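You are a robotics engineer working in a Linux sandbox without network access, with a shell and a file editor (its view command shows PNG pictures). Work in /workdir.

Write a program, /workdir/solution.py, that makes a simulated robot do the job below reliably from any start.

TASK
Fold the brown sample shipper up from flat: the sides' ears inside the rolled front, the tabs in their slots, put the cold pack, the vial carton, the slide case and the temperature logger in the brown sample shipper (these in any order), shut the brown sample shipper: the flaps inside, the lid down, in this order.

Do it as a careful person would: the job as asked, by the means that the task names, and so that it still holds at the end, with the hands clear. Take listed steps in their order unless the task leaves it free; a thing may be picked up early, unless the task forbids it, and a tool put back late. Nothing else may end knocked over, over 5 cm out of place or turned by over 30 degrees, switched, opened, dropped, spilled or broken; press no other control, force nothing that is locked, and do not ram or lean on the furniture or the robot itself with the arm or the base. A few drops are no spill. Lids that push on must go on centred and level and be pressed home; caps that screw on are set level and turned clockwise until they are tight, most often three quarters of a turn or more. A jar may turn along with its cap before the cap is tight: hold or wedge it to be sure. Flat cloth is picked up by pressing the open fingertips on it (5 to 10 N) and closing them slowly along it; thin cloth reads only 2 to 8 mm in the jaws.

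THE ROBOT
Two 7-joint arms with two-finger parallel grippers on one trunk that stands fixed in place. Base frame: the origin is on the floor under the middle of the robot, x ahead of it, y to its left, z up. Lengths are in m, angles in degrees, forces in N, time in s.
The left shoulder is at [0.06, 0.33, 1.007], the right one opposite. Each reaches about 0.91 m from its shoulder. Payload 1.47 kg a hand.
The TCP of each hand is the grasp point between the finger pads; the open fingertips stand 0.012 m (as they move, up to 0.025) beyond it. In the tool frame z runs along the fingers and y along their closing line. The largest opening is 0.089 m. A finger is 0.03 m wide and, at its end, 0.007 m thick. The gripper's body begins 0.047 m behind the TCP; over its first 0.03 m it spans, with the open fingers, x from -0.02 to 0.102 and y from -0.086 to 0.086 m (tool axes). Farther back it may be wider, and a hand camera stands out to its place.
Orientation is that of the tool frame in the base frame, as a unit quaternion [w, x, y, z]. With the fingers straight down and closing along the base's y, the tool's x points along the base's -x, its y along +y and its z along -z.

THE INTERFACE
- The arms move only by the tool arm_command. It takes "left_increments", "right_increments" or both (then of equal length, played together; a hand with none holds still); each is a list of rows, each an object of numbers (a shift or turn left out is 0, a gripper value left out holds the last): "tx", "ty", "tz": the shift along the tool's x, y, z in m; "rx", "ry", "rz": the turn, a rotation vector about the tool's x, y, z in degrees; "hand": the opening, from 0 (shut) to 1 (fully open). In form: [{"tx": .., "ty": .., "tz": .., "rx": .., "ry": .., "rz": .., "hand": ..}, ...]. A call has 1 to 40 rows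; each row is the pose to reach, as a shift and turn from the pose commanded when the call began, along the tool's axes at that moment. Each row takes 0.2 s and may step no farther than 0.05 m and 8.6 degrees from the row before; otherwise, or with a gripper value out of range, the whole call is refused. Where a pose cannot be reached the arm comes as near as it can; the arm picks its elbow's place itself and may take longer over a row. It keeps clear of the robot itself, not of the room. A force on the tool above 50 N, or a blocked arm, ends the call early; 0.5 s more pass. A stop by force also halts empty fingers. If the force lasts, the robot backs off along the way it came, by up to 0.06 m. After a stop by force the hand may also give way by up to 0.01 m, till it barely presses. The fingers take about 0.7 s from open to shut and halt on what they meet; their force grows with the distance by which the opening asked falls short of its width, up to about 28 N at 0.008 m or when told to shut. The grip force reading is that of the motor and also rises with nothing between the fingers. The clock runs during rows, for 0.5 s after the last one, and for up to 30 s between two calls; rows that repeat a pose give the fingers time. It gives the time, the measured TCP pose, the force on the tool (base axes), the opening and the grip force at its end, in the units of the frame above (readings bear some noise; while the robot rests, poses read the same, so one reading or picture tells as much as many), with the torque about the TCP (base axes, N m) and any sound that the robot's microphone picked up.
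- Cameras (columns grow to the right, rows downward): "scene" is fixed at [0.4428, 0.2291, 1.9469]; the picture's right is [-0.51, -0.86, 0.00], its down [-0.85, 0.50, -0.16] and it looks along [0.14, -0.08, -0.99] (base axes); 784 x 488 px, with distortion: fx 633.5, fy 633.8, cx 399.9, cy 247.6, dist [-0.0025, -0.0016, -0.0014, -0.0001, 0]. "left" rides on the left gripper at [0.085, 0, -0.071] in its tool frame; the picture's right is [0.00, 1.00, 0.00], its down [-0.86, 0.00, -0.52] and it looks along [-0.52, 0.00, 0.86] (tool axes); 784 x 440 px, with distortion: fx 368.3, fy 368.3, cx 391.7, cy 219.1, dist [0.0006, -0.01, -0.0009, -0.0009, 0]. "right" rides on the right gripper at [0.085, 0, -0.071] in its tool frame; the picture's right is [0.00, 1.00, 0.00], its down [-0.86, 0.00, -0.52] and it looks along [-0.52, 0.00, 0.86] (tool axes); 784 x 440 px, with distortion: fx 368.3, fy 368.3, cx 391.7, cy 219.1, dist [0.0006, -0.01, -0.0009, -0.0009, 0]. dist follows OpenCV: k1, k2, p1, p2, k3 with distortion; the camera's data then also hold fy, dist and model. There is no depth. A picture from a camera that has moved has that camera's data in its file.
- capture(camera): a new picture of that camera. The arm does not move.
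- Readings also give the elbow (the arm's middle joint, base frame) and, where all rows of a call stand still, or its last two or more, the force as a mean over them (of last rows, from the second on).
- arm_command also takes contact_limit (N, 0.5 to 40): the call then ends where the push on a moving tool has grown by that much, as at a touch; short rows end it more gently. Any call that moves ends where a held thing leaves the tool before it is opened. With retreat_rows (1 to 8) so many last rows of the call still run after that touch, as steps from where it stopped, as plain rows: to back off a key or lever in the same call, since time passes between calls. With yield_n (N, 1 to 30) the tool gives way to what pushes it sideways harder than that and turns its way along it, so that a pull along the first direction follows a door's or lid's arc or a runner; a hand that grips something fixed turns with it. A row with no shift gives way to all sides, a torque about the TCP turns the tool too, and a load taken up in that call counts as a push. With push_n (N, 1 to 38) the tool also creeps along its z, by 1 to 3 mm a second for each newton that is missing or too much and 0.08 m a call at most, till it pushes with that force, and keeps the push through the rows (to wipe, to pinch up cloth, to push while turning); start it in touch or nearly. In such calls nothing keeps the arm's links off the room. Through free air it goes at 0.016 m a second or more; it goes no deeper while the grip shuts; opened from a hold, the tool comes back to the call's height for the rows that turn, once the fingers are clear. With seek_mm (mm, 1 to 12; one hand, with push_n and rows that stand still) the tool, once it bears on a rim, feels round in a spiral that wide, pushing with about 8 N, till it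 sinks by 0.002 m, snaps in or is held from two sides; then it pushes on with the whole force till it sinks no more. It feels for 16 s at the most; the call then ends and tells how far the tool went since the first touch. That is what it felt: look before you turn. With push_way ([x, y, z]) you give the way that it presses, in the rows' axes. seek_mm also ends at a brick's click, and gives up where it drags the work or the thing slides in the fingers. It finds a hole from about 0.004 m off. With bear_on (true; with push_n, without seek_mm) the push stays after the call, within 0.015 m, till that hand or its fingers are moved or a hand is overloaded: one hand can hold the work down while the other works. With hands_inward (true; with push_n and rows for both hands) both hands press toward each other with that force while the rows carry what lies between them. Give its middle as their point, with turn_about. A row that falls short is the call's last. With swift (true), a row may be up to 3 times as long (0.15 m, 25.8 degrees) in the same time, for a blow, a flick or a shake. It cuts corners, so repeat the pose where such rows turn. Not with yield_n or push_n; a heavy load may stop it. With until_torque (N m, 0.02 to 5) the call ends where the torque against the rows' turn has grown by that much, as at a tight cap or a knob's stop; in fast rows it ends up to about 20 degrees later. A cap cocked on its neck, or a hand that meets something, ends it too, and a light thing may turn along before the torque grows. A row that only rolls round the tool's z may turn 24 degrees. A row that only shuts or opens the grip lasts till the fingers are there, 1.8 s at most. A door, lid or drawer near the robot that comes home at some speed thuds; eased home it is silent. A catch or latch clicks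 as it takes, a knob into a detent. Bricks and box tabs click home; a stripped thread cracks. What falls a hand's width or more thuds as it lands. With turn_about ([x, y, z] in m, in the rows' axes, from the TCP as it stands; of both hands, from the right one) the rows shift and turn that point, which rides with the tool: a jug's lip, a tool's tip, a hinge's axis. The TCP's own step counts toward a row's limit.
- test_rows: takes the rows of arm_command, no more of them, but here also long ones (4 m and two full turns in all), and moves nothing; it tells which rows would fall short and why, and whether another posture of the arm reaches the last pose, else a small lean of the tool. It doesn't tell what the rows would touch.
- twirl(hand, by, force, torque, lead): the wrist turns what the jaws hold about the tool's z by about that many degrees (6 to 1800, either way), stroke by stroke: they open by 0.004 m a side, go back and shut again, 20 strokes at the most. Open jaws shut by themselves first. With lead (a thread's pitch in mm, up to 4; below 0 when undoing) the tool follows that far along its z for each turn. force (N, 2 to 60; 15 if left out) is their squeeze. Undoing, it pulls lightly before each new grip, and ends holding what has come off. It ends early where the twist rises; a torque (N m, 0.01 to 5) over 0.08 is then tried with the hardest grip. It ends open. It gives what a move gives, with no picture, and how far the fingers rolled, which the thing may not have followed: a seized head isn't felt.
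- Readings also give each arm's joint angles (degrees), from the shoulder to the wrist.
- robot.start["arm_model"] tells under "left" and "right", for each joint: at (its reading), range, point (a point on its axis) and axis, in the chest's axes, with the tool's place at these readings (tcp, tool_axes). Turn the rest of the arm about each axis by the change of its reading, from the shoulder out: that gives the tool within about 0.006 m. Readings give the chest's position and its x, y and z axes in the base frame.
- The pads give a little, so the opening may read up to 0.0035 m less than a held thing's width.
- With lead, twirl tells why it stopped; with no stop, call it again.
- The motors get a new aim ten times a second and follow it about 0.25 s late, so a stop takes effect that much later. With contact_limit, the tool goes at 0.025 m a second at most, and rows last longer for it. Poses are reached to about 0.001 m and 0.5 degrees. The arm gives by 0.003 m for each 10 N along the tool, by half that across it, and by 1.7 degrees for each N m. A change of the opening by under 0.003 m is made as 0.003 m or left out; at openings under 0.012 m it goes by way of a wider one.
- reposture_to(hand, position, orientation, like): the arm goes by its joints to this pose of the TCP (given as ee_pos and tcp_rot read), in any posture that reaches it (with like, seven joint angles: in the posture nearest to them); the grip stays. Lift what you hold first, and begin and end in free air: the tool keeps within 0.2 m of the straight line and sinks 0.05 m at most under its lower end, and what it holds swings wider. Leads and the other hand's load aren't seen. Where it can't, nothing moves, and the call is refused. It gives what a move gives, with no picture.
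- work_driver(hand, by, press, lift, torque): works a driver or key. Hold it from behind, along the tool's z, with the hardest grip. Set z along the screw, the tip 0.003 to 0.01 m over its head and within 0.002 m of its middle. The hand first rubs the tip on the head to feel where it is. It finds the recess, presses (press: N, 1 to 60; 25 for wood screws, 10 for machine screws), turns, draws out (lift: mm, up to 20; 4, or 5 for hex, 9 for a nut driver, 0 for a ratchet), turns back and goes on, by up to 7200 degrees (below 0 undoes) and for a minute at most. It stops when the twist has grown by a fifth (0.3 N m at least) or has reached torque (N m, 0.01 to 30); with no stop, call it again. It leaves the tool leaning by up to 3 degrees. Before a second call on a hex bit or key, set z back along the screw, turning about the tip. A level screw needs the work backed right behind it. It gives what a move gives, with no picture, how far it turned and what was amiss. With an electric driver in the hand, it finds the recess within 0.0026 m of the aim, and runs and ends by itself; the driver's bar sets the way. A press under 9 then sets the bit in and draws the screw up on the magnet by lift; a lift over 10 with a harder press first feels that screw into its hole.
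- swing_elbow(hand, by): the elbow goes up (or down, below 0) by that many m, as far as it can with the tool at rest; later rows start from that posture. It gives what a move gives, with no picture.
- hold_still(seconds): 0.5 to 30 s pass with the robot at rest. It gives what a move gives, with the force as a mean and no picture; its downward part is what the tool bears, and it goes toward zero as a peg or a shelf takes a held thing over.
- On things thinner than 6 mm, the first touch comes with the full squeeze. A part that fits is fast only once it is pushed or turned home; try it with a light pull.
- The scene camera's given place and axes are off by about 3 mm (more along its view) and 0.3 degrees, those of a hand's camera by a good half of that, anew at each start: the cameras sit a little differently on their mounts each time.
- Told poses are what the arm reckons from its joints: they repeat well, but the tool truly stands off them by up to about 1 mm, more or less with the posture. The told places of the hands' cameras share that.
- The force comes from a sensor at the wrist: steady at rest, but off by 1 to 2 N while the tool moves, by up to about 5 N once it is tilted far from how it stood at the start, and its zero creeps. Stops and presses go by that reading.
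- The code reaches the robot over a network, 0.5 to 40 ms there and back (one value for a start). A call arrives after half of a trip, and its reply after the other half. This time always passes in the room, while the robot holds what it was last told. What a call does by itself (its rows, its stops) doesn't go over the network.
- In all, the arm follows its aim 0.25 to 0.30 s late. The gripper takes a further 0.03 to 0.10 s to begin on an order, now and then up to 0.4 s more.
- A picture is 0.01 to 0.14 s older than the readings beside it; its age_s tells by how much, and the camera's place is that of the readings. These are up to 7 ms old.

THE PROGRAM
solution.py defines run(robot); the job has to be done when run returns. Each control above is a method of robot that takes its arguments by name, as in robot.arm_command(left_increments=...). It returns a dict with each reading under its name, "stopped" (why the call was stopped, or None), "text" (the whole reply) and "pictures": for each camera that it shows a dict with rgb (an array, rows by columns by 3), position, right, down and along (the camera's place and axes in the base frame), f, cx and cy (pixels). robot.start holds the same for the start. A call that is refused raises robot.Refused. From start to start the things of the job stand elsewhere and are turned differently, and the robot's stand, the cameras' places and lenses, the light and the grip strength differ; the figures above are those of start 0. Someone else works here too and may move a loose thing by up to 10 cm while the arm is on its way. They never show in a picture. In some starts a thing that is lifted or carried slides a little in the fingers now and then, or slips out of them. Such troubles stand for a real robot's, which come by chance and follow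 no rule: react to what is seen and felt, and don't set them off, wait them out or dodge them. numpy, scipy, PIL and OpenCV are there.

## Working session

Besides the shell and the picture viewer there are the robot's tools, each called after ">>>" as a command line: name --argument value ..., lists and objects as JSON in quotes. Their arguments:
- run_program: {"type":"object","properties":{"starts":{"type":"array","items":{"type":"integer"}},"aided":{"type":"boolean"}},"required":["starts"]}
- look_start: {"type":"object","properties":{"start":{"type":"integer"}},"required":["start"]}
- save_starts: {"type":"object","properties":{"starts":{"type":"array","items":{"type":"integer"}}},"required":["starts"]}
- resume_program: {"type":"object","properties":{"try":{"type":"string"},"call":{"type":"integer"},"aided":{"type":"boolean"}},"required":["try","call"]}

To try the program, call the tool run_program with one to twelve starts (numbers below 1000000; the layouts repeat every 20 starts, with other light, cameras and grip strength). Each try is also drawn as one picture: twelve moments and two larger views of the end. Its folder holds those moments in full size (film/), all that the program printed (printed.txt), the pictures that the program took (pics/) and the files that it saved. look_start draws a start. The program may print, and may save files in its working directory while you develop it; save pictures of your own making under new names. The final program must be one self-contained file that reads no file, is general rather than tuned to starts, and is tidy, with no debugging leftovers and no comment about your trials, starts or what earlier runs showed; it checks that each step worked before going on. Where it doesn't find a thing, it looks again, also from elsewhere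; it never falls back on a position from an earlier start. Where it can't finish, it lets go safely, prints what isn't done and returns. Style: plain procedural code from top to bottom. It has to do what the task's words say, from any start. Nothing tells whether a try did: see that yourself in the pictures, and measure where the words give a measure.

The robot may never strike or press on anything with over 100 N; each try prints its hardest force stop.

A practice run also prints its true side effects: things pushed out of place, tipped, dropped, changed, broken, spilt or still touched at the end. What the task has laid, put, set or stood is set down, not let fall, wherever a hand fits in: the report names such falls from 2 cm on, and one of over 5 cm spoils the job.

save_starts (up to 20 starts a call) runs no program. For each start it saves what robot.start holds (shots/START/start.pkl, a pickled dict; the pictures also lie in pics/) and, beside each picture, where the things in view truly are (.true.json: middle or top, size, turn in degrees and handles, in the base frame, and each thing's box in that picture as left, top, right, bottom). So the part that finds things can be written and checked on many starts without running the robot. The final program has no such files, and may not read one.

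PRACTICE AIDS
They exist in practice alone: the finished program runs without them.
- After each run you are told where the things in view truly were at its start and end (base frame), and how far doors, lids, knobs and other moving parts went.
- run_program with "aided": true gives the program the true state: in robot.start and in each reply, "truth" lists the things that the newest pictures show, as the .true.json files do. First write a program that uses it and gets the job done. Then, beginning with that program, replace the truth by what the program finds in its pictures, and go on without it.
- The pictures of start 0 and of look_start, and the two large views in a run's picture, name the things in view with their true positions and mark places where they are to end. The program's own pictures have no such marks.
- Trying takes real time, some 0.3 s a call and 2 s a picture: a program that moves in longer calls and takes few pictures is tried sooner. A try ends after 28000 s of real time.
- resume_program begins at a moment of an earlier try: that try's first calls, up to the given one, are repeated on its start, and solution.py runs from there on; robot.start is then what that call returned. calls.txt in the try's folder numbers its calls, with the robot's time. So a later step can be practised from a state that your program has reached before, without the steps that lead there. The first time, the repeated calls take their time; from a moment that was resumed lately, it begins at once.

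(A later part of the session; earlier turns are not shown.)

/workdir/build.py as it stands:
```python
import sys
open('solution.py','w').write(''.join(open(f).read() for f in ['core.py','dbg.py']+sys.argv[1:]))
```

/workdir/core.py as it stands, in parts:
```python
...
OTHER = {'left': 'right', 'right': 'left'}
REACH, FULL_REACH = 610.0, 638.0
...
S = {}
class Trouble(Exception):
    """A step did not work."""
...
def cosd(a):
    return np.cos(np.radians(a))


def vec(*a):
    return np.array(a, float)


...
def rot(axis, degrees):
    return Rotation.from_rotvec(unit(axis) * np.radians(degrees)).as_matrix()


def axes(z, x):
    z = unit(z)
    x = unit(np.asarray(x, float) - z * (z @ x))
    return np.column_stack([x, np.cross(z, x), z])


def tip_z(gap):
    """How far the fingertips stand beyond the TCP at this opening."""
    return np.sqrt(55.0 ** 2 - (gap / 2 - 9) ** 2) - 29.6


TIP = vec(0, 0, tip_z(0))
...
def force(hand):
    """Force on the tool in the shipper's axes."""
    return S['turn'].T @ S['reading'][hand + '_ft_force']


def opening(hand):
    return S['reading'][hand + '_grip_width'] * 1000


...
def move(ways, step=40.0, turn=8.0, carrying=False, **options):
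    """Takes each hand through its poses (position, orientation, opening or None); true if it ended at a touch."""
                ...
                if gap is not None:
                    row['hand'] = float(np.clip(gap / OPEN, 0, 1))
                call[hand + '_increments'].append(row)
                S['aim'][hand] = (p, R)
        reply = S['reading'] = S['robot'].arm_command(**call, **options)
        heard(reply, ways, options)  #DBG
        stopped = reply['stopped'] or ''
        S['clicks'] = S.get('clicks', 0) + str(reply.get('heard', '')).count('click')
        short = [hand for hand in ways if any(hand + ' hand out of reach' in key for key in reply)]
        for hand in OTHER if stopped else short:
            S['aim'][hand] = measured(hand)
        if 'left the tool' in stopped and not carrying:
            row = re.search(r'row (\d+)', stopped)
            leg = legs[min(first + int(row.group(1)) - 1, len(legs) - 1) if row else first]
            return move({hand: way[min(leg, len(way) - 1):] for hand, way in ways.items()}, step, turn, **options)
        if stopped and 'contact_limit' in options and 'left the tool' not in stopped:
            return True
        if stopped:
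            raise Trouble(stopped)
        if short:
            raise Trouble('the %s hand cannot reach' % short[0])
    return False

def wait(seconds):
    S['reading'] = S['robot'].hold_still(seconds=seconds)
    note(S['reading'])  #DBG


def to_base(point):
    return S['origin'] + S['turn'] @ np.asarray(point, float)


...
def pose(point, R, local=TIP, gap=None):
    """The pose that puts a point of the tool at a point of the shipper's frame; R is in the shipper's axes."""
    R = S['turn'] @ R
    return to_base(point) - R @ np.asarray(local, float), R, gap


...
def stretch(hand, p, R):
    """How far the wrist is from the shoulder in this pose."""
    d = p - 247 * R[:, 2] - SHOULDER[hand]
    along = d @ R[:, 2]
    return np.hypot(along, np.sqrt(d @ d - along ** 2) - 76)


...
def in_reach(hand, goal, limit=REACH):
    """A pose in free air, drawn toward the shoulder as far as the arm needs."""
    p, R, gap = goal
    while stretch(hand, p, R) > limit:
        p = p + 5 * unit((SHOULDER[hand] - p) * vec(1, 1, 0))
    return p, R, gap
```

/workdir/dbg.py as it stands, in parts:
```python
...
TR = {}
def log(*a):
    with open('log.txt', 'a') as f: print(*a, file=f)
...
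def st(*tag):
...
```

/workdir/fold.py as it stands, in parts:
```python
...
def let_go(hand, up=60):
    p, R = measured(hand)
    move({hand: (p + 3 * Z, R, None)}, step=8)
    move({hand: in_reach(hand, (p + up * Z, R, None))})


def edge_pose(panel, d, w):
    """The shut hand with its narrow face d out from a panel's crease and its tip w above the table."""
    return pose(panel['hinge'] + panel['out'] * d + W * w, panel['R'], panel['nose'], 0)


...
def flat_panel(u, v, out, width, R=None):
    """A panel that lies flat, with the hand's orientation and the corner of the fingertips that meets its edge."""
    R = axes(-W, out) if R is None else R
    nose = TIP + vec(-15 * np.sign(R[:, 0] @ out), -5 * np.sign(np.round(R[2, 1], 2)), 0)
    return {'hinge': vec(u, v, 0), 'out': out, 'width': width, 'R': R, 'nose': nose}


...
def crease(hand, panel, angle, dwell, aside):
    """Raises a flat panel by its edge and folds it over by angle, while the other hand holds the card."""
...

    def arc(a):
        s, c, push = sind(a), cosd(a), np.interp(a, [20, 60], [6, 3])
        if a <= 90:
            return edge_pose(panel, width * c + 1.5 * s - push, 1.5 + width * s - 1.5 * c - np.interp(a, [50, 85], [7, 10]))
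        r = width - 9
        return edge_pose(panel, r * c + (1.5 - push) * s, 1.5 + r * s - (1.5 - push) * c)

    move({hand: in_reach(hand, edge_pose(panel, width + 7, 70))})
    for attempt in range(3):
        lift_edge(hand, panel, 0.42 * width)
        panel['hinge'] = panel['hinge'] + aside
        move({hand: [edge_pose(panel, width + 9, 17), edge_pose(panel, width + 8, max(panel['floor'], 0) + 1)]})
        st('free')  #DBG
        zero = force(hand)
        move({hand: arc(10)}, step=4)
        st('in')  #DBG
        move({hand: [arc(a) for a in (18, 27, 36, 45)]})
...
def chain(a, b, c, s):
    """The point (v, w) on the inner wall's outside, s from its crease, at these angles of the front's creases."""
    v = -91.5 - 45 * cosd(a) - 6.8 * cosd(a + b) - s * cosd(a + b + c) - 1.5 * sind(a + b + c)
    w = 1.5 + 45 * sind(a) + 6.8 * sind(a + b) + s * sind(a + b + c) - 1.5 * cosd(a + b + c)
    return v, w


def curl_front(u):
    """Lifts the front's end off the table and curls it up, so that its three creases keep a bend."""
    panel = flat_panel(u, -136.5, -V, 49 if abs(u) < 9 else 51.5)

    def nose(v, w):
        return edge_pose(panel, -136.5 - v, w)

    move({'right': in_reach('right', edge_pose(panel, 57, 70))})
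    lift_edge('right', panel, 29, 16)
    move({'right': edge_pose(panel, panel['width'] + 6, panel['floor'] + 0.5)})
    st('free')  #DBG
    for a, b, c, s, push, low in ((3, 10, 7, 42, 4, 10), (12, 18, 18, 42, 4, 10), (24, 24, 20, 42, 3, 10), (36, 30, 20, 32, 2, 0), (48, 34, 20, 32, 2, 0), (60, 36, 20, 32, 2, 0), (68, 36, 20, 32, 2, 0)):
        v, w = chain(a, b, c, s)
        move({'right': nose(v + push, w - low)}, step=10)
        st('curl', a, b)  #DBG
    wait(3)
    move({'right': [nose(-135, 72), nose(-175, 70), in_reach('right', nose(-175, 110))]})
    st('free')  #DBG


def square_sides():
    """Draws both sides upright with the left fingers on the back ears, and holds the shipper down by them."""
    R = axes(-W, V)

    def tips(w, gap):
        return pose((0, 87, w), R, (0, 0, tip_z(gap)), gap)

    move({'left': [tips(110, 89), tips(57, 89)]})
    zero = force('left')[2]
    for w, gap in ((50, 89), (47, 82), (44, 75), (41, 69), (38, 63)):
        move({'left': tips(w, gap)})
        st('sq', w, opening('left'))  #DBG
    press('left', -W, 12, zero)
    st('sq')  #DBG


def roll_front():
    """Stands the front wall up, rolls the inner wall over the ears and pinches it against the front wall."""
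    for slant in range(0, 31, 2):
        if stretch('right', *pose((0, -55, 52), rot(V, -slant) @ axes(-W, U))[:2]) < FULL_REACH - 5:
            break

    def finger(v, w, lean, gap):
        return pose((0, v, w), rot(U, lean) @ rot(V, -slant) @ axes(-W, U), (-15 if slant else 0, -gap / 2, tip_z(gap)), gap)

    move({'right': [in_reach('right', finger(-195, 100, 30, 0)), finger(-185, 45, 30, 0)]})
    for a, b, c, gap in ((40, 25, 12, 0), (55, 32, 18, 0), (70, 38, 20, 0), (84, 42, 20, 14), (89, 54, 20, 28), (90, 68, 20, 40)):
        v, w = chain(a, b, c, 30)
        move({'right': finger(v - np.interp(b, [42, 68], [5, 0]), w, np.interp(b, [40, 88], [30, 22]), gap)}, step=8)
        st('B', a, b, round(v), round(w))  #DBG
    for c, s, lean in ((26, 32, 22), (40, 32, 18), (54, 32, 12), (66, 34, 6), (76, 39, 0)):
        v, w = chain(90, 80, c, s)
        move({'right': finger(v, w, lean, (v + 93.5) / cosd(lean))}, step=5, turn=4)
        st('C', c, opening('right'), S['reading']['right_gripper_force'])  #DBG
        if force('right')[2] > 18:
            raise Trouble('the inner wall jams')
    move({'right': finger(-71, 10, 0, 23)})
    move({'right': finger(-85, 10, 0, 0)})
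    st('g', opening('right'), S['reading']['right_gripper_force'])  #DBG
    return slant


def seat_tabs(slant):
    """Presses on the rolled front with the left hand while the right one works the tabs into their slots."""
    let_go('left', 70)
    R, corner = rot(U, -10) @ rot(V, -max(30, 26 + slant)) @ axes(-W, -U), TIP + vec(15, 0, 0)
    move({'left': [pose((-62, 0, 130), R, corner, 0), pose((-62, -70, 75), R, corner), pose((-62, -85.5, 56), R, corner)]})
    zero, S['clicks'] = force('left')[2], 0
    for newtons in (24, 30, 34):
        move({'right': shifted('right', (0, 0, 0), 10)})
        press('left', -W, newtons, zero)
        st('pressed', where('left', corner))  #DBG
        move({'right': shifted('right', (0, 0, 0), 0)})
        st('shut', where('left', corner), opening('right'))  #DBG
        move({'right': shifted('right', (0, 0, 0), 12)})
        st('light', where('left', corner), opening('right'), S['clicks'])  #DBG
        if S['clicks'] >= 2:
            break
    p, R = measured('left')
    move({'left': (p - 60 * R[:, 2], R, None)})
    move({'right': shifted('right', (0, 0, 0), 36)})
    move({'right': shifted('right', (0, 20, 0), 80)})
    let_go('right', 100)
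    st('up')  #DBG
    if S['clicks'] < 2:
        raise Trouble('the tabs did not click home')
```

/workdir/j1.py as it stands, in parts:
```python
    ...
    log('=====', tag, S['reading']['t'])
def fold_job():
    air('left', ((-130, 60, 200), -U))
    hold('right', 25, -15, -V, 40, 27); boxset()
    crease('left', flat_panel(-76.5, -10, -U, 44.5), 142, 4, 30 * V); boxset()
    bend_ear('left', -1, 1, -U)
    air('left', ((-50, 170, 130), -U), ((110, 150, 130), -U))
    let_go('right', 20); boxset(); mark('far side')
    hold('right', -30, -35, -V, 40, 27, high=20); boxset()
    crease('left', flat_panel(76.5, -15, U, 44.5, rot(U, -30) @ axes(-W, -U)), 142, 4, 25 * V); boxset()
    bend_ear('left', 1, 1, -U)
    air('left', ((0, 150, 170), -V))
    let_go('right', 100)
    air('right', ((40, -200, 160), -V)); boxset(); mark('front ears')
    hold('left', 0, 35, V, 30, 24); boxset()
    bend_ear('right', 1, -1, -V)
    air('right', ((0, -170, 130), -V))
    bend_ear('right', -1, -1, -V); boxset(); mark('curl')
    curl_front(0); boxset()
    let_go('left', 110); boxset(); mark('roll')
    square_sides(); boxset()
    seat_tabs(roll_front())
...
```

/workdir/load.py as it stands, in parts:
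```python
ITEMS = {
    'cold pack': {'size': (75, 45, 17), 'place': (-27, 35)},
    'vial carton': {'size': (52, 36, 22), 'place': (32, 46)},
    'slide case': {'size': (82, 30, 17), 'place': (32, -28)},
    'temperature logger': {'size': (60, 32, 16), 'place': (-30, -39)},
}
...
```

```bash
cd /workdir; for s in 0 4 18 5; do echo == $s; tail -8 runs/043_start$s/log.txt | cut -c1-700; done; echo == 8; tail -12 runs/043_start8/log.txt | cut -c1-500; echo == 11; grep -n "=====" runs/043_start11/log.txt; sed -n '/===== curl/,$p' runs/043_start11/log.txt | cut -c1-130
```

```text
== 0
154.1 free L(-0 4 24) R(-0 0 -0) WT=3 IW=17
155.0 curl 3 10 L(-0 4 23) R(-2 -5 2) WT=5 IW=22
156.2 curl 12 18 L(-0 4 24) R(-0 -3 1) FW=9 WT=12 IW=32
157.3 curl 24 24 L(-1 4 24) R(1 -2 -0) FW=23 WT=14 IW=35
158.5 curl 36 30 L(-1 4 24) R(0 -2 1) FW=38
   EXTRA 159.2 {'right hand out of reach, approached as far as the arm can': 'row 1 (row 1: the arm is stretched; short by 0.006 m and 0.0 degrees)'}
FAIL the right hand cannot reach [('left_ee_pos', [0.5829, 0.307, 0.8815]), ('left_joint angles', [110.5, -42.5, -108.9, 112.8, -12.6, 52.1, -85.2]), ('right_ee_pos', [0.5846, 0.1307, 0.9428]), ('right_joint angles', [47.5, 67.4, -39.9, 19.1, 36.5, 97.3, 124.3]), ('right hand out of reach, approached as far as the arm can', 'row 1 (row 1: the arm is stretched; short by 0.006 m and 0.0 degrees)')]
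159.2 end L(-0 4 24) R(0 -2 0) LS=73? RS=72? LFe=92? RFe=93? LBe=94? RBe=93? FW=46? WT=12? IW=31? BW=0? LID=0? LW=0? RW=0?
== 4
209.5 C 54 33.300000000000004 0.2 L(0 -0 11) R(1 0 3) WT=19 IW=112
   STOP stopped in row 2 (right hand): the held thing left the tool; the commanded pose is now the measured one
211.9 C 66 27.5 1.6 L(-0 0 4) R(2 -1 2) RS=90 LFe=90 RFe=90 FW=88 IW=126
212.9 C 76 25.2 1.8 L(0 -0 4) R(-0 0 3) LBe=97 FW=90 WT=17 IW=135
215.0 g 15.299999999999999 21.1 L(-0 -0 4) R(0 0 5) WT=37 IW=130
   EXTRA 221.9 {'left hand out of reach, approached as far as the arm can': 'row 19 (row 19: the arm would meet the other arm; short by 0.004 m and 9.0 degrees)'}
FAIL the left hand cannot reach [('left_ee_pos', [0.5632, 0.1046, 0.9884]), ('left_joint angles', [51.3, 5.3, -25.3, 112.4, -7.9, 48.8, 0.6]), ('left hand out of reach, approached as far as the arm can', 'row 19 (row 19: the arm would meet the other arm; short by 0.004 m and 9.0 degrees)'), ('right_ee_pos', [0.6371, -0.0043, 0.8852]), ('right_joint angles', [59.4, 55.5, -54.5, 66.0, 43.2, 77.7, -9.9])]
221.9 end L(0 -0 0) R(-0 0 3) LS=91? RS=91? LFe=90? RFe=90? LBe=95? RBe=93? FW=91? WT=59? IW=120? BW=0? LID=0? LW=0? RW=0? FL=0? | (-1 4) 0.0 
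== 18
   STOP stopped in row 2 (right hand): the held thing left the tool; the commanded pose is now the measured one
202.6 C 54 33.6 1.2 L(-0 -0 3) R(0 0 3) WT=82 IW=49 | (0 2) 0.0 
204.0 C 66 29.6 1.2 L(-0 -0 3) R(1 2 2) LFe=90 FW=88 WT=93 | (0 2) 0.0 
205.5 C 76 26.4 1.3 L(-0 -0 3) R(1 1 3) WT=98 IW=54 | (0 2) 0.0 
207.6 g 20.400000000000002 25.3 L(0 -0 3) R(-1 2 5) WT=88 IW=74
   EXTRA 213.6 {'left hand out of reach, approached as far as the arm can': 'row 19 (row 19: the arm would meet the other arm; short by 0.002 m and 4.0 degrees)'}
FAIL the left hand cannot reach [('left_ee_pos', [0.3382, 0.202, 0.9913]), ('left_joint angles', [33.3, -48.8, -3.8, 156.8, -11.7, 56.3, -9.3]), ('left hand out of reach, approached as far as the arm can', 'row 19 (row 19: the arm would meet the other arm; short by 0.002 m and 4.0 degrees)'), ('right_ee_pos', [0.3935, 0.0827, 0.8868]), ('right_joint angles', [58.8, 16.1, -8.4, 110.5, 3.2, 53.1, 38.4])]
213.6 end L(-1 0 -1) R(-1 0 5) LS=89? RS=89? LFe=90? RFe=90? LBe=95? RBe=95? FW=89? WT=82? IW=84? BW=0? LID=0? LW=0? RW=0?
== 5
   STOP stopped in row 2 (right hand): the held thing left the tool; the commanded pose is now the measured one
202.6 C 54 33.7 1.1 L(1 0 3) R(0 1 3) WT=76 IW=56
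203.5 C 66 27.2 0.1 L(0 0 3) R(0 1 3) LFe=90 FW=88 WT=89
204.4 C 76 27.2 1.0 L(0 -0 4) R(-1 1 3) WT=97
206.9 g 18.4 27.8 L(1 -0 3) R(-3 -1 6) WT=81 IW=85
   EXTRA 212.9 {'left hand out of reach, approached as far as the arm can': 'row 19 (row 19: the arm would meet the other arm; short by 0.002 m and 5.0 degrees)'}
FAIL the left hand cannot reach [('left_ee_pos', [0.5377, 0.1485, 0.9904]), ('left_joint angles', [101.8, -21.4, -76.2, 122.2, -24.2, 48.0, -34.5]), ('left hand out of reach, approached as far as the arm can', 'row 19 (row 19: the arm would meet the other arm; short by 0.002 m and 5.0 degrees)'), ('right_ee_pos', [0.5298, 0.0175, 0.8858]), ('right_joint angles', [78.7, 38.3, -53.9, 94.1, 33.0, 64.9, 34.1])]
212.9 end L(1 -0 -0) R(-1 -1 8) LS=88? RS=88? LFe=90? RFe=90? LBe=93? RBe=94? FW=90? WT=71? IW=109? BW=0? LID=0? LW=0? RW=0? | (1 3) 0.0 
== 8
 55.4 hold L(-0 -0 -0) R(0 -5 28) 
 60.5 push 42.5 -3.6 44.5 -1.2 -0.8 L(3 0 5) R(-4 -5 28) 
 61.7 push 37.5 -4.6 44.4 -1.1 -0.8 L(12 -2 4) R(-5 -6 29) 
 62.8 push 34.9 -5.4 43.6 -1.1 -0.8 L(18 -1 3) R(-14 -6 30) 
 63.6 lift 0.9 L(16 -0 -0) R(-14 -6 30) RS=2
 64.5 lift 6.8 L(16 -0 0) R(-14 -6 29) RS=10
 65.5 lift 12.9 L(16 1 0) R(-14 -6 29) RS=18 | (-2 1) 1.0 
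 66.4 lift 19.3 L(15 2 2) R(-14 -6 29) RS=27 | (-2 1) 1.0 
   EXTRA 70.2 {'the left forearm leant on something, up to 33 N': '', 'stops so far': 1, 'stopped in row 2 (left hand)': 'the arm was blocked (forearm on something outside); the commanded pose is now the measured one'}
   STOP stopped in row 2 (left hand): the arm was blocked (forearm on something outside); the commanded pose is now the measured one
FAIL stopped in row 2 (left hand): the arm was blocked (forearm on something outside); the commanded pose is now the measured one [('left_ee_pos', [0.5347, 0.0032, 0.893]), ('left_joint angles', [148.4, -60.7, -101.9, 97.4, -32.8, 63.1, -160.5]), ('right_ee_pos', [0.3611, 0.0445, 0.8814]), ('right_joint angles', [112.8, 0.7, -54.6, 139.5, 112.1, 3.1, -113.6])]
 70.2 end L(-1 0 0) R(-0 -3 6) LS=75? RS=10? LFe=0? RFe=0? LBe=95? RBe=0? FW=0? WT=0? IW=0? BW=0? LID=0? LW=0? | (-2 1) 1.0 
== 11
16:===== far side 49.8
32:===== front ears 103.1
38:===== curl 131.9
===== curl 131.9
137.3 push 47 -2.0 45.9 16.7 16.7 L(-6 6 25) R(-2 -10 35) 
138.5 push 42.3 1.0 41.0 16.7 16.7 L(-2 10 23) R(0 -7 30)  | (1 -4) 0.0 
139.6 push 37.3 2.8 35.2 16.6 16.7 L(-2 9 23) R(0 -6 26)  | (1 -4) 0.0 
140.5 lift 16.5 L(-2 9 24) R(2 -8 18)  | (1 -4) 0.0 
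141.5 lift 16.8 L(-3 9 24) R(2 -3 7)  | (1 -4) 0.0 
142.6 lift 21.3 L(-3 9 24) R(-0 -0 0)  | (1 -4) 0.0 
146.6 push 47 -2.0 51.7 16.7 16.8 L(0 6 22) R(-8 -21 41)  | (2 -3) 0.0 
147.9 push 45.6 1.0 49.1 16.4 16.8 L(-0 12 21) R(-4 -17 34)  | (2 -3) 0.0 
148.9 push 42.5 3.7 37.6 15.0 16.8 L(-1 9 22) R(1 5 5)  | (2 -3) 0.0 
150.0 push 37.5 1.7 37.3 3.2 16.8 L(-1 8 21) R(0 -2 2)  | (2 -4) 0.0 
151.9 push 32.5 4.7 33.4 4.4 16.8 L(-0 7 21) R(0 -0 0)  | (2 -4) 0.0 
152.9 lift 10.7 L(-1 7 21) R(-0 -0 -0)  | (2 -5) 0.0 
157.0 push 47 -2.0 48.5 2.9 2.7 L(-1 0 22) R(0 -5 9)  | (2 -3) 0.0 
158.2 push 42.0 0.0 43.4 2.9 2.7 L(-2 9 23) R(0 -3 5)  | (2 -3) 0.0 
159.3 push 37.0 0.6 37.9 3.1 2.7 L(-2 9 23) R(1 -3 6)  | (2 -3) 0.0 
160.5 push 32.0 1.0 32.9 3.1 2.7 L(-2 9 23) R(1 -2 3)  | (2 -3) 0.0 
161.4 lift 4.1 L(-2 9 23) R(-0 0 0)  | (2 -3) 0.0 
165.4 push 47 -2.0 48.1 3.1 2.9 L(-1 6 22) R(0 -5 9)  | (2 -3) 0.0 
166.5 push 42.0 0.0 42.9 3.2 2.9 L(-3 13 24) R(1 -3 6)  | (2 -3) 0.0 
167.7 push 37.0 0.6 38.0 3.3 2.9 L(-3 13 24) R(-0 -3 5)  | (2 -3) 0.0 
168.8 push 32.0 0.9 33.3 3.0 2.9 L(-3 13 24) R(-0 -4 6)  | (2 -3) 0.0 
169.8 lift 5.7 L(-2 9 22) R(-0 -0 -0)  | (2 -4) 0.0 
FAIL a panel slips off the finger [('left_ee_pos', [0.3726, 0.1511, 0.8817]), ('left_joint angles', [69.9, -29.9, -55.1, 156.5, 8.
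170.6 end L(1 -1 20) R(-0 -0 0) LS=72? RS=72? LFe=94? RFe=90? LBe=94? RBe=95? FW=0? WT=0? IW=0? BW=0? LID=0? LW=0? RW=0? | (2 -4) 
```

```bash
cd /workdir && for s in 4 18 5; do echo == $s; sed -n '/===== curl/,$p' runs/043_start$s/log.txt | grep -v "lift\|push\|EXTRA\|FAIL\|STOP" | cut -c1-120; done; python3 - <<'E'
import json
for s in (0,4,5,8,11,18):
    L=[json.loads(l) for l in open(f'/workdir/runs/043_start{s}/log.jsonl')]
    print(s,'left elbow z min',min((round(l['left_elbow'][2],2),l['t']) for l in L),'right',min((round(l['right_elbow'][2],2),l['t']) for l in L))
    if s==8: print([(l['t'],l['left_elbow']) for l in L[::6]], L[-1]['left_elbow'])
E
```

```text
== 4
===== curl 142.0
158.3 free L(1 0 20) R(-0 0 2) WT=3 IW=23
159.3 curl 3 10 L(1 2 21) R(-1 -4 2) WT=6 IW=31
161.3 curl 12 18 L(0 2 21) R(0 -2 -1) FW=13 WT=11 IW=39
162.4 curl 24 24 L(0 2 21) R(-0 -1 -1) FW=27
163.6 curl 36 30 L(0 1 21) R(1 -3 1) FW=42
164.6 curl 48 34 L(0 2 21) R(2 -2 1) FW=56
165.5 curl 60 36 L(0 2 21) R(1 -1 1) FW=72 IW=37
166.5 curl 68 36 L(0 2 21) R(0 -2 0) FW=80 IW=35
171.8 free L(0 2 21) R(0 1 0) FW=43 WT=4 IW=23
===== roll 174.1
180.5 sq 50 88.7 L(-0 0 0) R(0 0 -0) 
186.1 sq 47 81.9 L(-0 -0 3) R(0 0 -0) LS=77 RS=76
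187.0 sq 44 72.1 L(-0 0 4) R(0 -0 0) LS=83 RS=82
188.3 sq 41 67.3 L(-0 0 5) R(0 -0 -0) LS=86 RS=85
189.6 sq 38 61.199999999999996 L(-0 0 4) R(0 -0 -0) LS=90 RS=88
194.7 sq L(-0 -0 12) R(0 0 -0) LS=92 RS=92 RBe=95
200.6 B 40 25 -137 65 L(-0 -0 12) R(2 -0 -0) FW=50
201.9 B 55 32 -111 75 L(-0 -0 12) R(2 -1 0) FW=65 IW=26
203.1 B 70 38 -88 75 L(-0 -0 12) R(2 -1 1) FW=79 WT=7 IW=30
204.1 B 84 42 -68 70 L(-0 0 11) R(2 -2 1) FW=91 WT=10 IW=36
205.1 B 89 54 -59 61 L(0 -0 11) R(1 -4 6) WT=18 IW=46
206.0 B 90 68 -55 52 L(-0 -0 11) R(2 -1 4) WT=23 IW=65
207.2 C 26 43.5 1.3 L(-1 1 11) R(1 1 3) WT=21 IW=84
208.5 C 40 38.800000000000004 1.2 L(0 -0 11) R(1 1 2) IW=98
209.5 C 54 33.300000000000004 0.2 L(0 -0 11) R(1 0 3) WT=19 IW=112
211.9 C 66 27.5 1.6 L(-0 0 4) R(2 -1 2) RS=90 LFe=90 RFe=90 FW=88 IW=126
212.9 C 76 25.2 1.8 L(0 -0 4) R(-0 0 3) LBe=97 FW=90 WT=17 IW=135
215.0 g 15.299999999999999 21.1 L(-0 -0 4) R(0 0 5) WT=37 IW=130
221.9 end L(0 -0 0) R(-0 0 3) LS=91? RS=91? LFe=90? RFe=90? LBe=95? RBe=93? FW=91? WT=59? IW=120? BW=0? LID=0? LW=0? RW=
== 18
===== curl 132.4
148.6 free L(1 -7 18) R(-0 0 0) WT=3 IW=17
149.5 curl 3 10 L(-0 -2 19) R(-1 -7 2) WT=5 IW=23 | (1 2) 1.0 
150.6 curl 12 18 L(0 -2 20) R(0 -3 0) FW=10 WT=12 IW=32 | (1 2) 1.0 
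151.8 curl 24 24 L(0 -2 19) R(-0 -3 0) FW=25 WT=14 IW=35 | (1 2) 1.0 
152.9 curl 36 30 L(1 -1 20) R(-0 -3 1) FW=39 | (1 2) 1.0 
153.8 curl 48 34 L(0 -1 20) R(-0 -2 2) FW=55 IW=33 | (1 2) 1.0 
154.8 curl 60 36 L(0 -2 20) R(0 -2 2) FW=69 WT=12 IW=31 | (1 2) 1.0 
155.8 curl 68 36 L(-0 -1 21) R(-0 -1 2) FW=79 IW=28 | (1 2) 1.0 
160.8 free L(0 -1 19) R(0 0 -0) FW=42 WT=4 IW=18 | (1 2) 1.0 
===== roll 163.7
169.9 sq 50 88.8 L(0 -0 1) R(0 -0 -0) 
175.5 sq 47 80.0 L(0 0 2) R(0 -0 -0) LS=78 RS=76
181.0 sq 44 74.0 L(0 0 3) R(0 -0 -0) LS=82 RS=80
182.2 sq 41 68.4 L(-0 -0 4) R(0 -0 -0) LS=86 RS=85
183.5 sq 38 62.4 L(0 0 4) R(0 -0 -0) LS=90 RS=88
187.3 sq L(-0 -0 10) R(-0 0 -0) LS=92 RS=92
192.4 B 40 25 -137 65 L(-0 0 10) R(0 -1 -0) FW=52
193.7 B 55 32 -111 75 L(0 -0 9) R(-0 -1 -0) FW=68 IW=20
194.9 B 70 38 -88 75 L(-0 -0 10) R(-0 -1 -0) FW=83 WT=7 IW=23
195.8 B 84 42 -68 70 L(0 -0 9) R(-0 -3 2) FW=91 WT=13 IW=31
196.7 B 89 54 -59 61 L(-0 0 9) R(-2 -7 8) WT=24 IW=37
198.2 B 90 68 -55 52 L(0 0 9) R(0 -2 3) RBe=97 WT=45 IW=40 | (0 2) 0.0 
199.3 C 26 43.6 0.7 L(0 0 9) R(-0 -2 3) LBe=97 WT=62 IW=38 | (0 2) 0.0 
200.0 C 40 39.199999999999996 1.5 L(-0 0 9) R(-0 0 4) WT=69 IW=43 | (0 2) 0.0 
202.6 C 54 33.6 1.2 L(-0 -0 3) R(0 0 3) WT=82 IW=49 | (0 2) 0.0 
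204.0 C 66 29.6 1.2 L(-0 -0 3) R(1 2 2) LFe=90 FW=88 WT=93 | (0 2) 0.0 
205.5 C 76 26.4 1.3 L(-0 -0 3) R(1 1 3) WT=98 IW=54 | (0 2) 0.0 
207.6 g 20.400000000000002 25.3 L(0 -0 3) R(-1 2 5) WT=88 IW=74
213.6 end L(-1 0 -1) R(-1 0 5) LS=89? RS=89? LFe=90? RFe=90? LBe=95? RBe=95? FW=89? WT=82? IW=84? BW=0? LID=0? LW=0? RW=
== 5
===== curl 135.8
152.9 free L(-0 2 23) R(-1 -0 -0) WT=2 IW=17
153.8 curl 3 10 L(-0 2 23) R(-2 -9 3) WT=4 IW=22
155.0 curl 12 18 L(0 2 22) R(-1 -3 0) FW=9 WT=13 IW=35
156.1 curl 24 24 L(-0 2 23) R(-0 -3 0) FW=24
157.2 curl 36 30 L(-0 2 23) R(-0 -3 2) FW=40
158.1 curl 48 34 L(-0 2 23) R(-0 -3 2) FW=54
159.1 curl 60 36 L(-0 2 23) R(-1 -2 2) FW=70 IW=32
160.0 curl 68 36 L(-0 2 22) R(-1 -2 2) FW=79 WT=11 IW=30
165.2 free L(-0 2 23) R(-0 -0 0) FW=42 WT=4 IW=18
===== roll 168.2
174.5 sq 50 89.1 L(1 1 2) R(-1 -0 0) 
175.6 sq 47 79.9 L(1 1 4) R(-1 -0 0) LS=79 RS=77
181.1 sq 44 74.5 L(0 0 4) R(-1 0 0) LS=83 RS=81
182.4 sq 41 67.7 L(1 1 4) R(-0 -0 0) LS=88 RS=85
183.6 sq 38 62.9 L(1 1 4) R(-1 -0 0) LS=92 RS=90
187.5 sq L(1 1 11) R(-1 -0 0) RS=92
192.5 B 40 25 -137 65 L(0 0 11) R(-0 -1 -0) FW=52
193.9 B 55 32 -111 75 L(1 0 11) R(-0 -1 -0) FW=68 IW=20
195.0 B 70 38 -88 75 L(1 0 11) R(-1 -1 1) FW=83 WT=7 IW=22
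195.9 B 84 42 -68 70 L(1 0 11) R(-1 -3 2) FW=91 WT=13 IW=32
196.9 B 89 54 -59 61 L(1 1 10) R(-2 -6 9) WT=24 IW=37
197.8 B 90 68 -55 52 L(1 1 10) R(-0 -2 4) WT=45 IW=40
198.9 C 26 43.5 0.5 L(0 0 11) R(0 -1 4) WT=64
200.2 C 40 39.1 1.5 L(0 1 10) R(-0 -1 4) WT=68 IW=47
202.6 C 54 33.7 1.1 L(1 0 3) R(0 1 3) WT=76 IW=56
203.5 C 66 27.2 0.1 L(0 0 3) R(0 1 3) LFe=90 FW=88 WT=89
204.4 C 76 27.2 1.0 L(0 -0 4) R(-1 1 3) WT=97
206.9 g 18.4 27.8 L(1 -0 3) R(-3 -1 6) WT=81 IW=85
212.9 end L(1 -0 -0) R(-1 -1 8) LS=88? RS=88? LFe=90? RFe=90? LBe=93? RBe=94? FW=90? WT=71? IW=109? BW=0? LID=0? LW=0? R
0 left elbow z min (1.08, 65.6) right (1.08, 159.2)
4 left elbow z min (1.17, 65.3) right (1.11, 121.7)
5 left elbow z min (1.07, 74.7) right (1.2, 115.7)
8 left elbow z min (1.14, 58.2) right (1.26, 1.5)
[(1.5, [-0.016, 0.4381, 1.2739]), (12.2, [0.0141, 0.4059, 1.2909]), (18.2, [0.0251, 0.393, 1.296]), (25.8, [0.007, 0.4132, 1.288]), (41.7, [0.0811, 0.3829, 1.2991]), (53.3, [0.2311, 0.3908, 1.2429]), (60.5, [0.31, 0.4221, 1.1391]), (66.4, [0.3008, 0.4319, 1.1491])] [0.3091, 0.423, 1.141]
11 left elbow z min (1.22, 70.3) right (1.27, 110.3)
18 left elbow z min (1.2, 38.5) right (1.24, 111.7)
```

View /workdir/runs/043_start8/film.png

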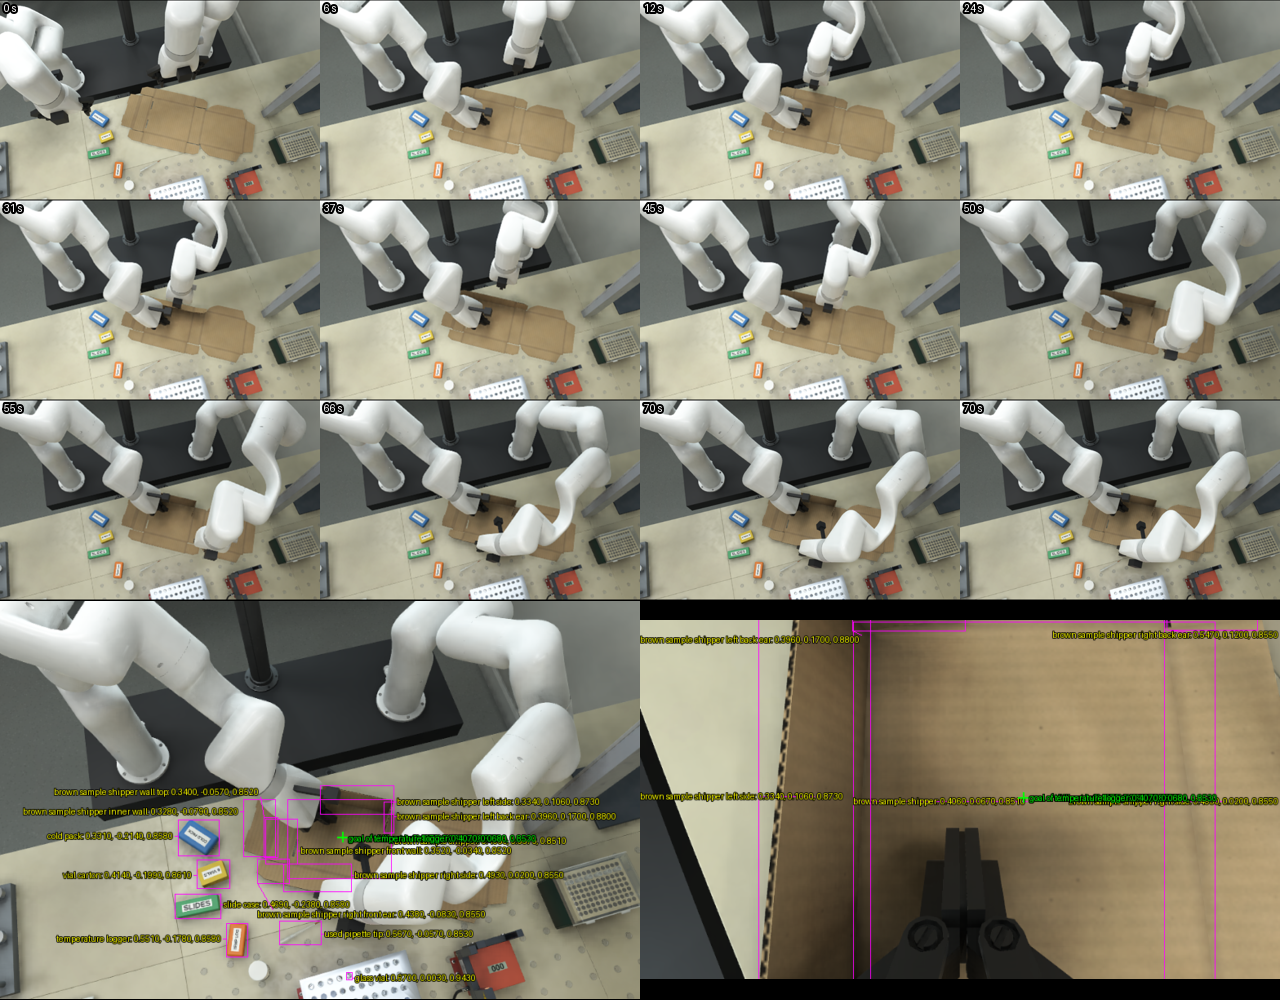

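```bash
cd /workdir
python3 - <<'E'
s=open('fold.py').read()
i=s.index('def curl_front'); j=s.index('def square_sides')
s=s[:i]+'''def slant_for(point):
    """The least lean toward the robot, about the shipper's length, with which the right hand reaches a point."""
    return next((a for a in range(0, 30, 2) if stretch('right', *pose(point, rot(V, -a) @ axes(-W, U))[:2]) < FULL_REACH - 5), 30)


def curl_front(u):
    """Folds the inner wall up and then the front wall, so that both keep a bend."""
    R = rot(V, -slant_for((u, -100, 65))) @ axes(-W, -V)
    panel = flat_panel(u, -143.3, -V, 44.7 if 20 < abs(u) < 62 else 42.2, R)
    crease('right', panel, 135, 1, 0 * V)

    def nose(v, w):
        return edge_pose(panel, -143.3 - v, w)

    move({'right': [nose(-175, 60), nose(-175, 28), nose(-151, 28)]})
    for a, s in ((12, 24), (25, 25), (40, 26), (55, 27), (70, 29)):
        move({'right': nose(*chain(a, 6, 76, s))}, step=8)
        st('curl', a)  #DBG
    wait(3)
    move({'right': [nose(-125, 85), in_reach('right', nose(-165, 110))]})
    st('free')  #DBG


'''+s[j:]
i=s.index('def roll_front'); j=s.index("    zero, S['clicks']")
s=s[:i]+'''def roll_front():
    """Stands the front wall up, rolls the inner wall over the ears and pinches it against the front wall."""
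    slant = slant_for((0, -70, 60))

    def finger(v, w, lean, gap):
        return pose((0, v, w), rot(U, lean) @ rot(V, -slant) @ axes(-W, U), (-15 if slant else 0, -gap / 2, tip_z(gap)), gap)

    move({'right': [in_reach('right', finger(-160, 100, 30, 40)), finger(-150, 60, 30, 40)]})
    for a, b, c, s, lean in ((35, 6, 76, 22, 30), (50, 6, 76, 24, 30), (65, 8, 78, 27, 30), (78, 10, 80, 29, 30), (90, 15, 80, 31, 28), (90, 30, 82, 32, 22), (90, 42, 86, 32, 16), (90, 52, 92, 33, 8), (90, 60, 98, 37, 0)):
        v, w = chain(a, b, c, s)
        move({'right': finger(v, w, lean, (v + 93.5) / cosd(lean) if a == 90 else 39)}, step=6, turn=4)
        st('roll', a, b, c, opening('right'), S['reading']['right_gripper_force'])  #DBG
        if force('right')[2] > 18:
            raise Trouble('the inner wall jams')
    move({'right': finger(-72, 10, 0, 22)})
    move({'right': finger(-85, 10, 0, 0)})
    st('g', opening('right'), S['reading']['right_gripper_force'])  #DBG
    return slant


def seat_tabs(slant):
    """Presses on the rolled front with the left hand while the right one works the tabs into their slots."""
    let_go('left', 50)
    R, corner = rot(V, -max(30, 26 + slant)) @ axes(-W, V), TIP + vec(0, -5, 0)
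    move({'left': [pose((-62, 60, 100), R, corner, 0), pose((-62, -70, 75), R, corner), pose((-62, -80, 56), R, corner)]})
'''+s[j:]
open('fold.py','w').write(s)
s=open('core.py').read()
s=s.replace("""        short = [hand for hand in ways if""","""        still = {hand: [S['aim'][hand] + (None,)] for hand in OTHER if hand not in ways}
        short = [hand for hand in ways if""")
s=s.replace("""            return move({hand: way[min(leg, len(way) - 1):] for hand, way in ways.items()}, step, turn, **options)""","""            return move({hand: way[min(leg, len(way) - 1):] for hand, way in (ways | still).items()}, step, turn, **options)""")
s+='''

def raise_elbow(hand):
    S['reading'] = S['robot'].swing_elbow(hand=hand, by=0.2)
    log('elbow', S['reading'][hand + '_elbow'], S['reading']['stopped'], S['reading']['text'][:200])  #DBG
'''
open('core.py','w').write(s)
s=open('fold.py').read()
s=s.replace("""    move({hand: in_reach(hand, edge_pose(panel, width + 7, 70))})
""","""    move({hand: in_reach(hand, edge_pose(panel, width + 7, 50))})
    log('elbow before', S['reading'][hand + '_elbow'])  #DBG
    raise_elbow(hand)
""")
open('fold.py','w').write(s)
s=open('j1.py').read()
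s=s.replace("curl_front(0)","curl_front(free_spot())")
s=s.replace("def fold_job():","""def free_spot():
    def room(u):
        pts = np.array([(u + du, v, 0) for du in (-8, 0, 8) for v in (-195, -210, -226)]); best = 99
        for name in ITEMS:
            t = TR[name]; q = np.abs((np.array([to_base(p) for p in pts]) - np.array(t['centre']) * 1000) @ rot(Z, t['yaw']))[:, :2] - np.array(ITEMS[name]['size'][:2]) / 2
            best = min(best, np.linalg.norm(np.maximum(q, 0), axis=1).min())
        return best
    log('room', [(u, round(room(u))) for u in (0, -10, 10, -33, 33, -50, 50)])
    return max((0, -10, 10, -33, 33, -50, 50), key=lambda u: min(room(u), 10) - 0.02 * abs(u))
def fold_job():""")
open('j1.py','w').write(s)
E
python3 - <<'E'
exec(open('/workdir/core.py').read())
R=rot(V,-30)@axes(-W,V); print(R, R@vec(0,-5,0))
E
python3 build.py fold.py load.py lid.py j1.py && python3 -c "import solution"
```

```text
[[ 0.         0.8660254  0.5      ]
 [ 1.         0.         0.       ]
 [ 0.         0.5       -0.8660254]] [-4.33012702  0.         -2.5       ]
```

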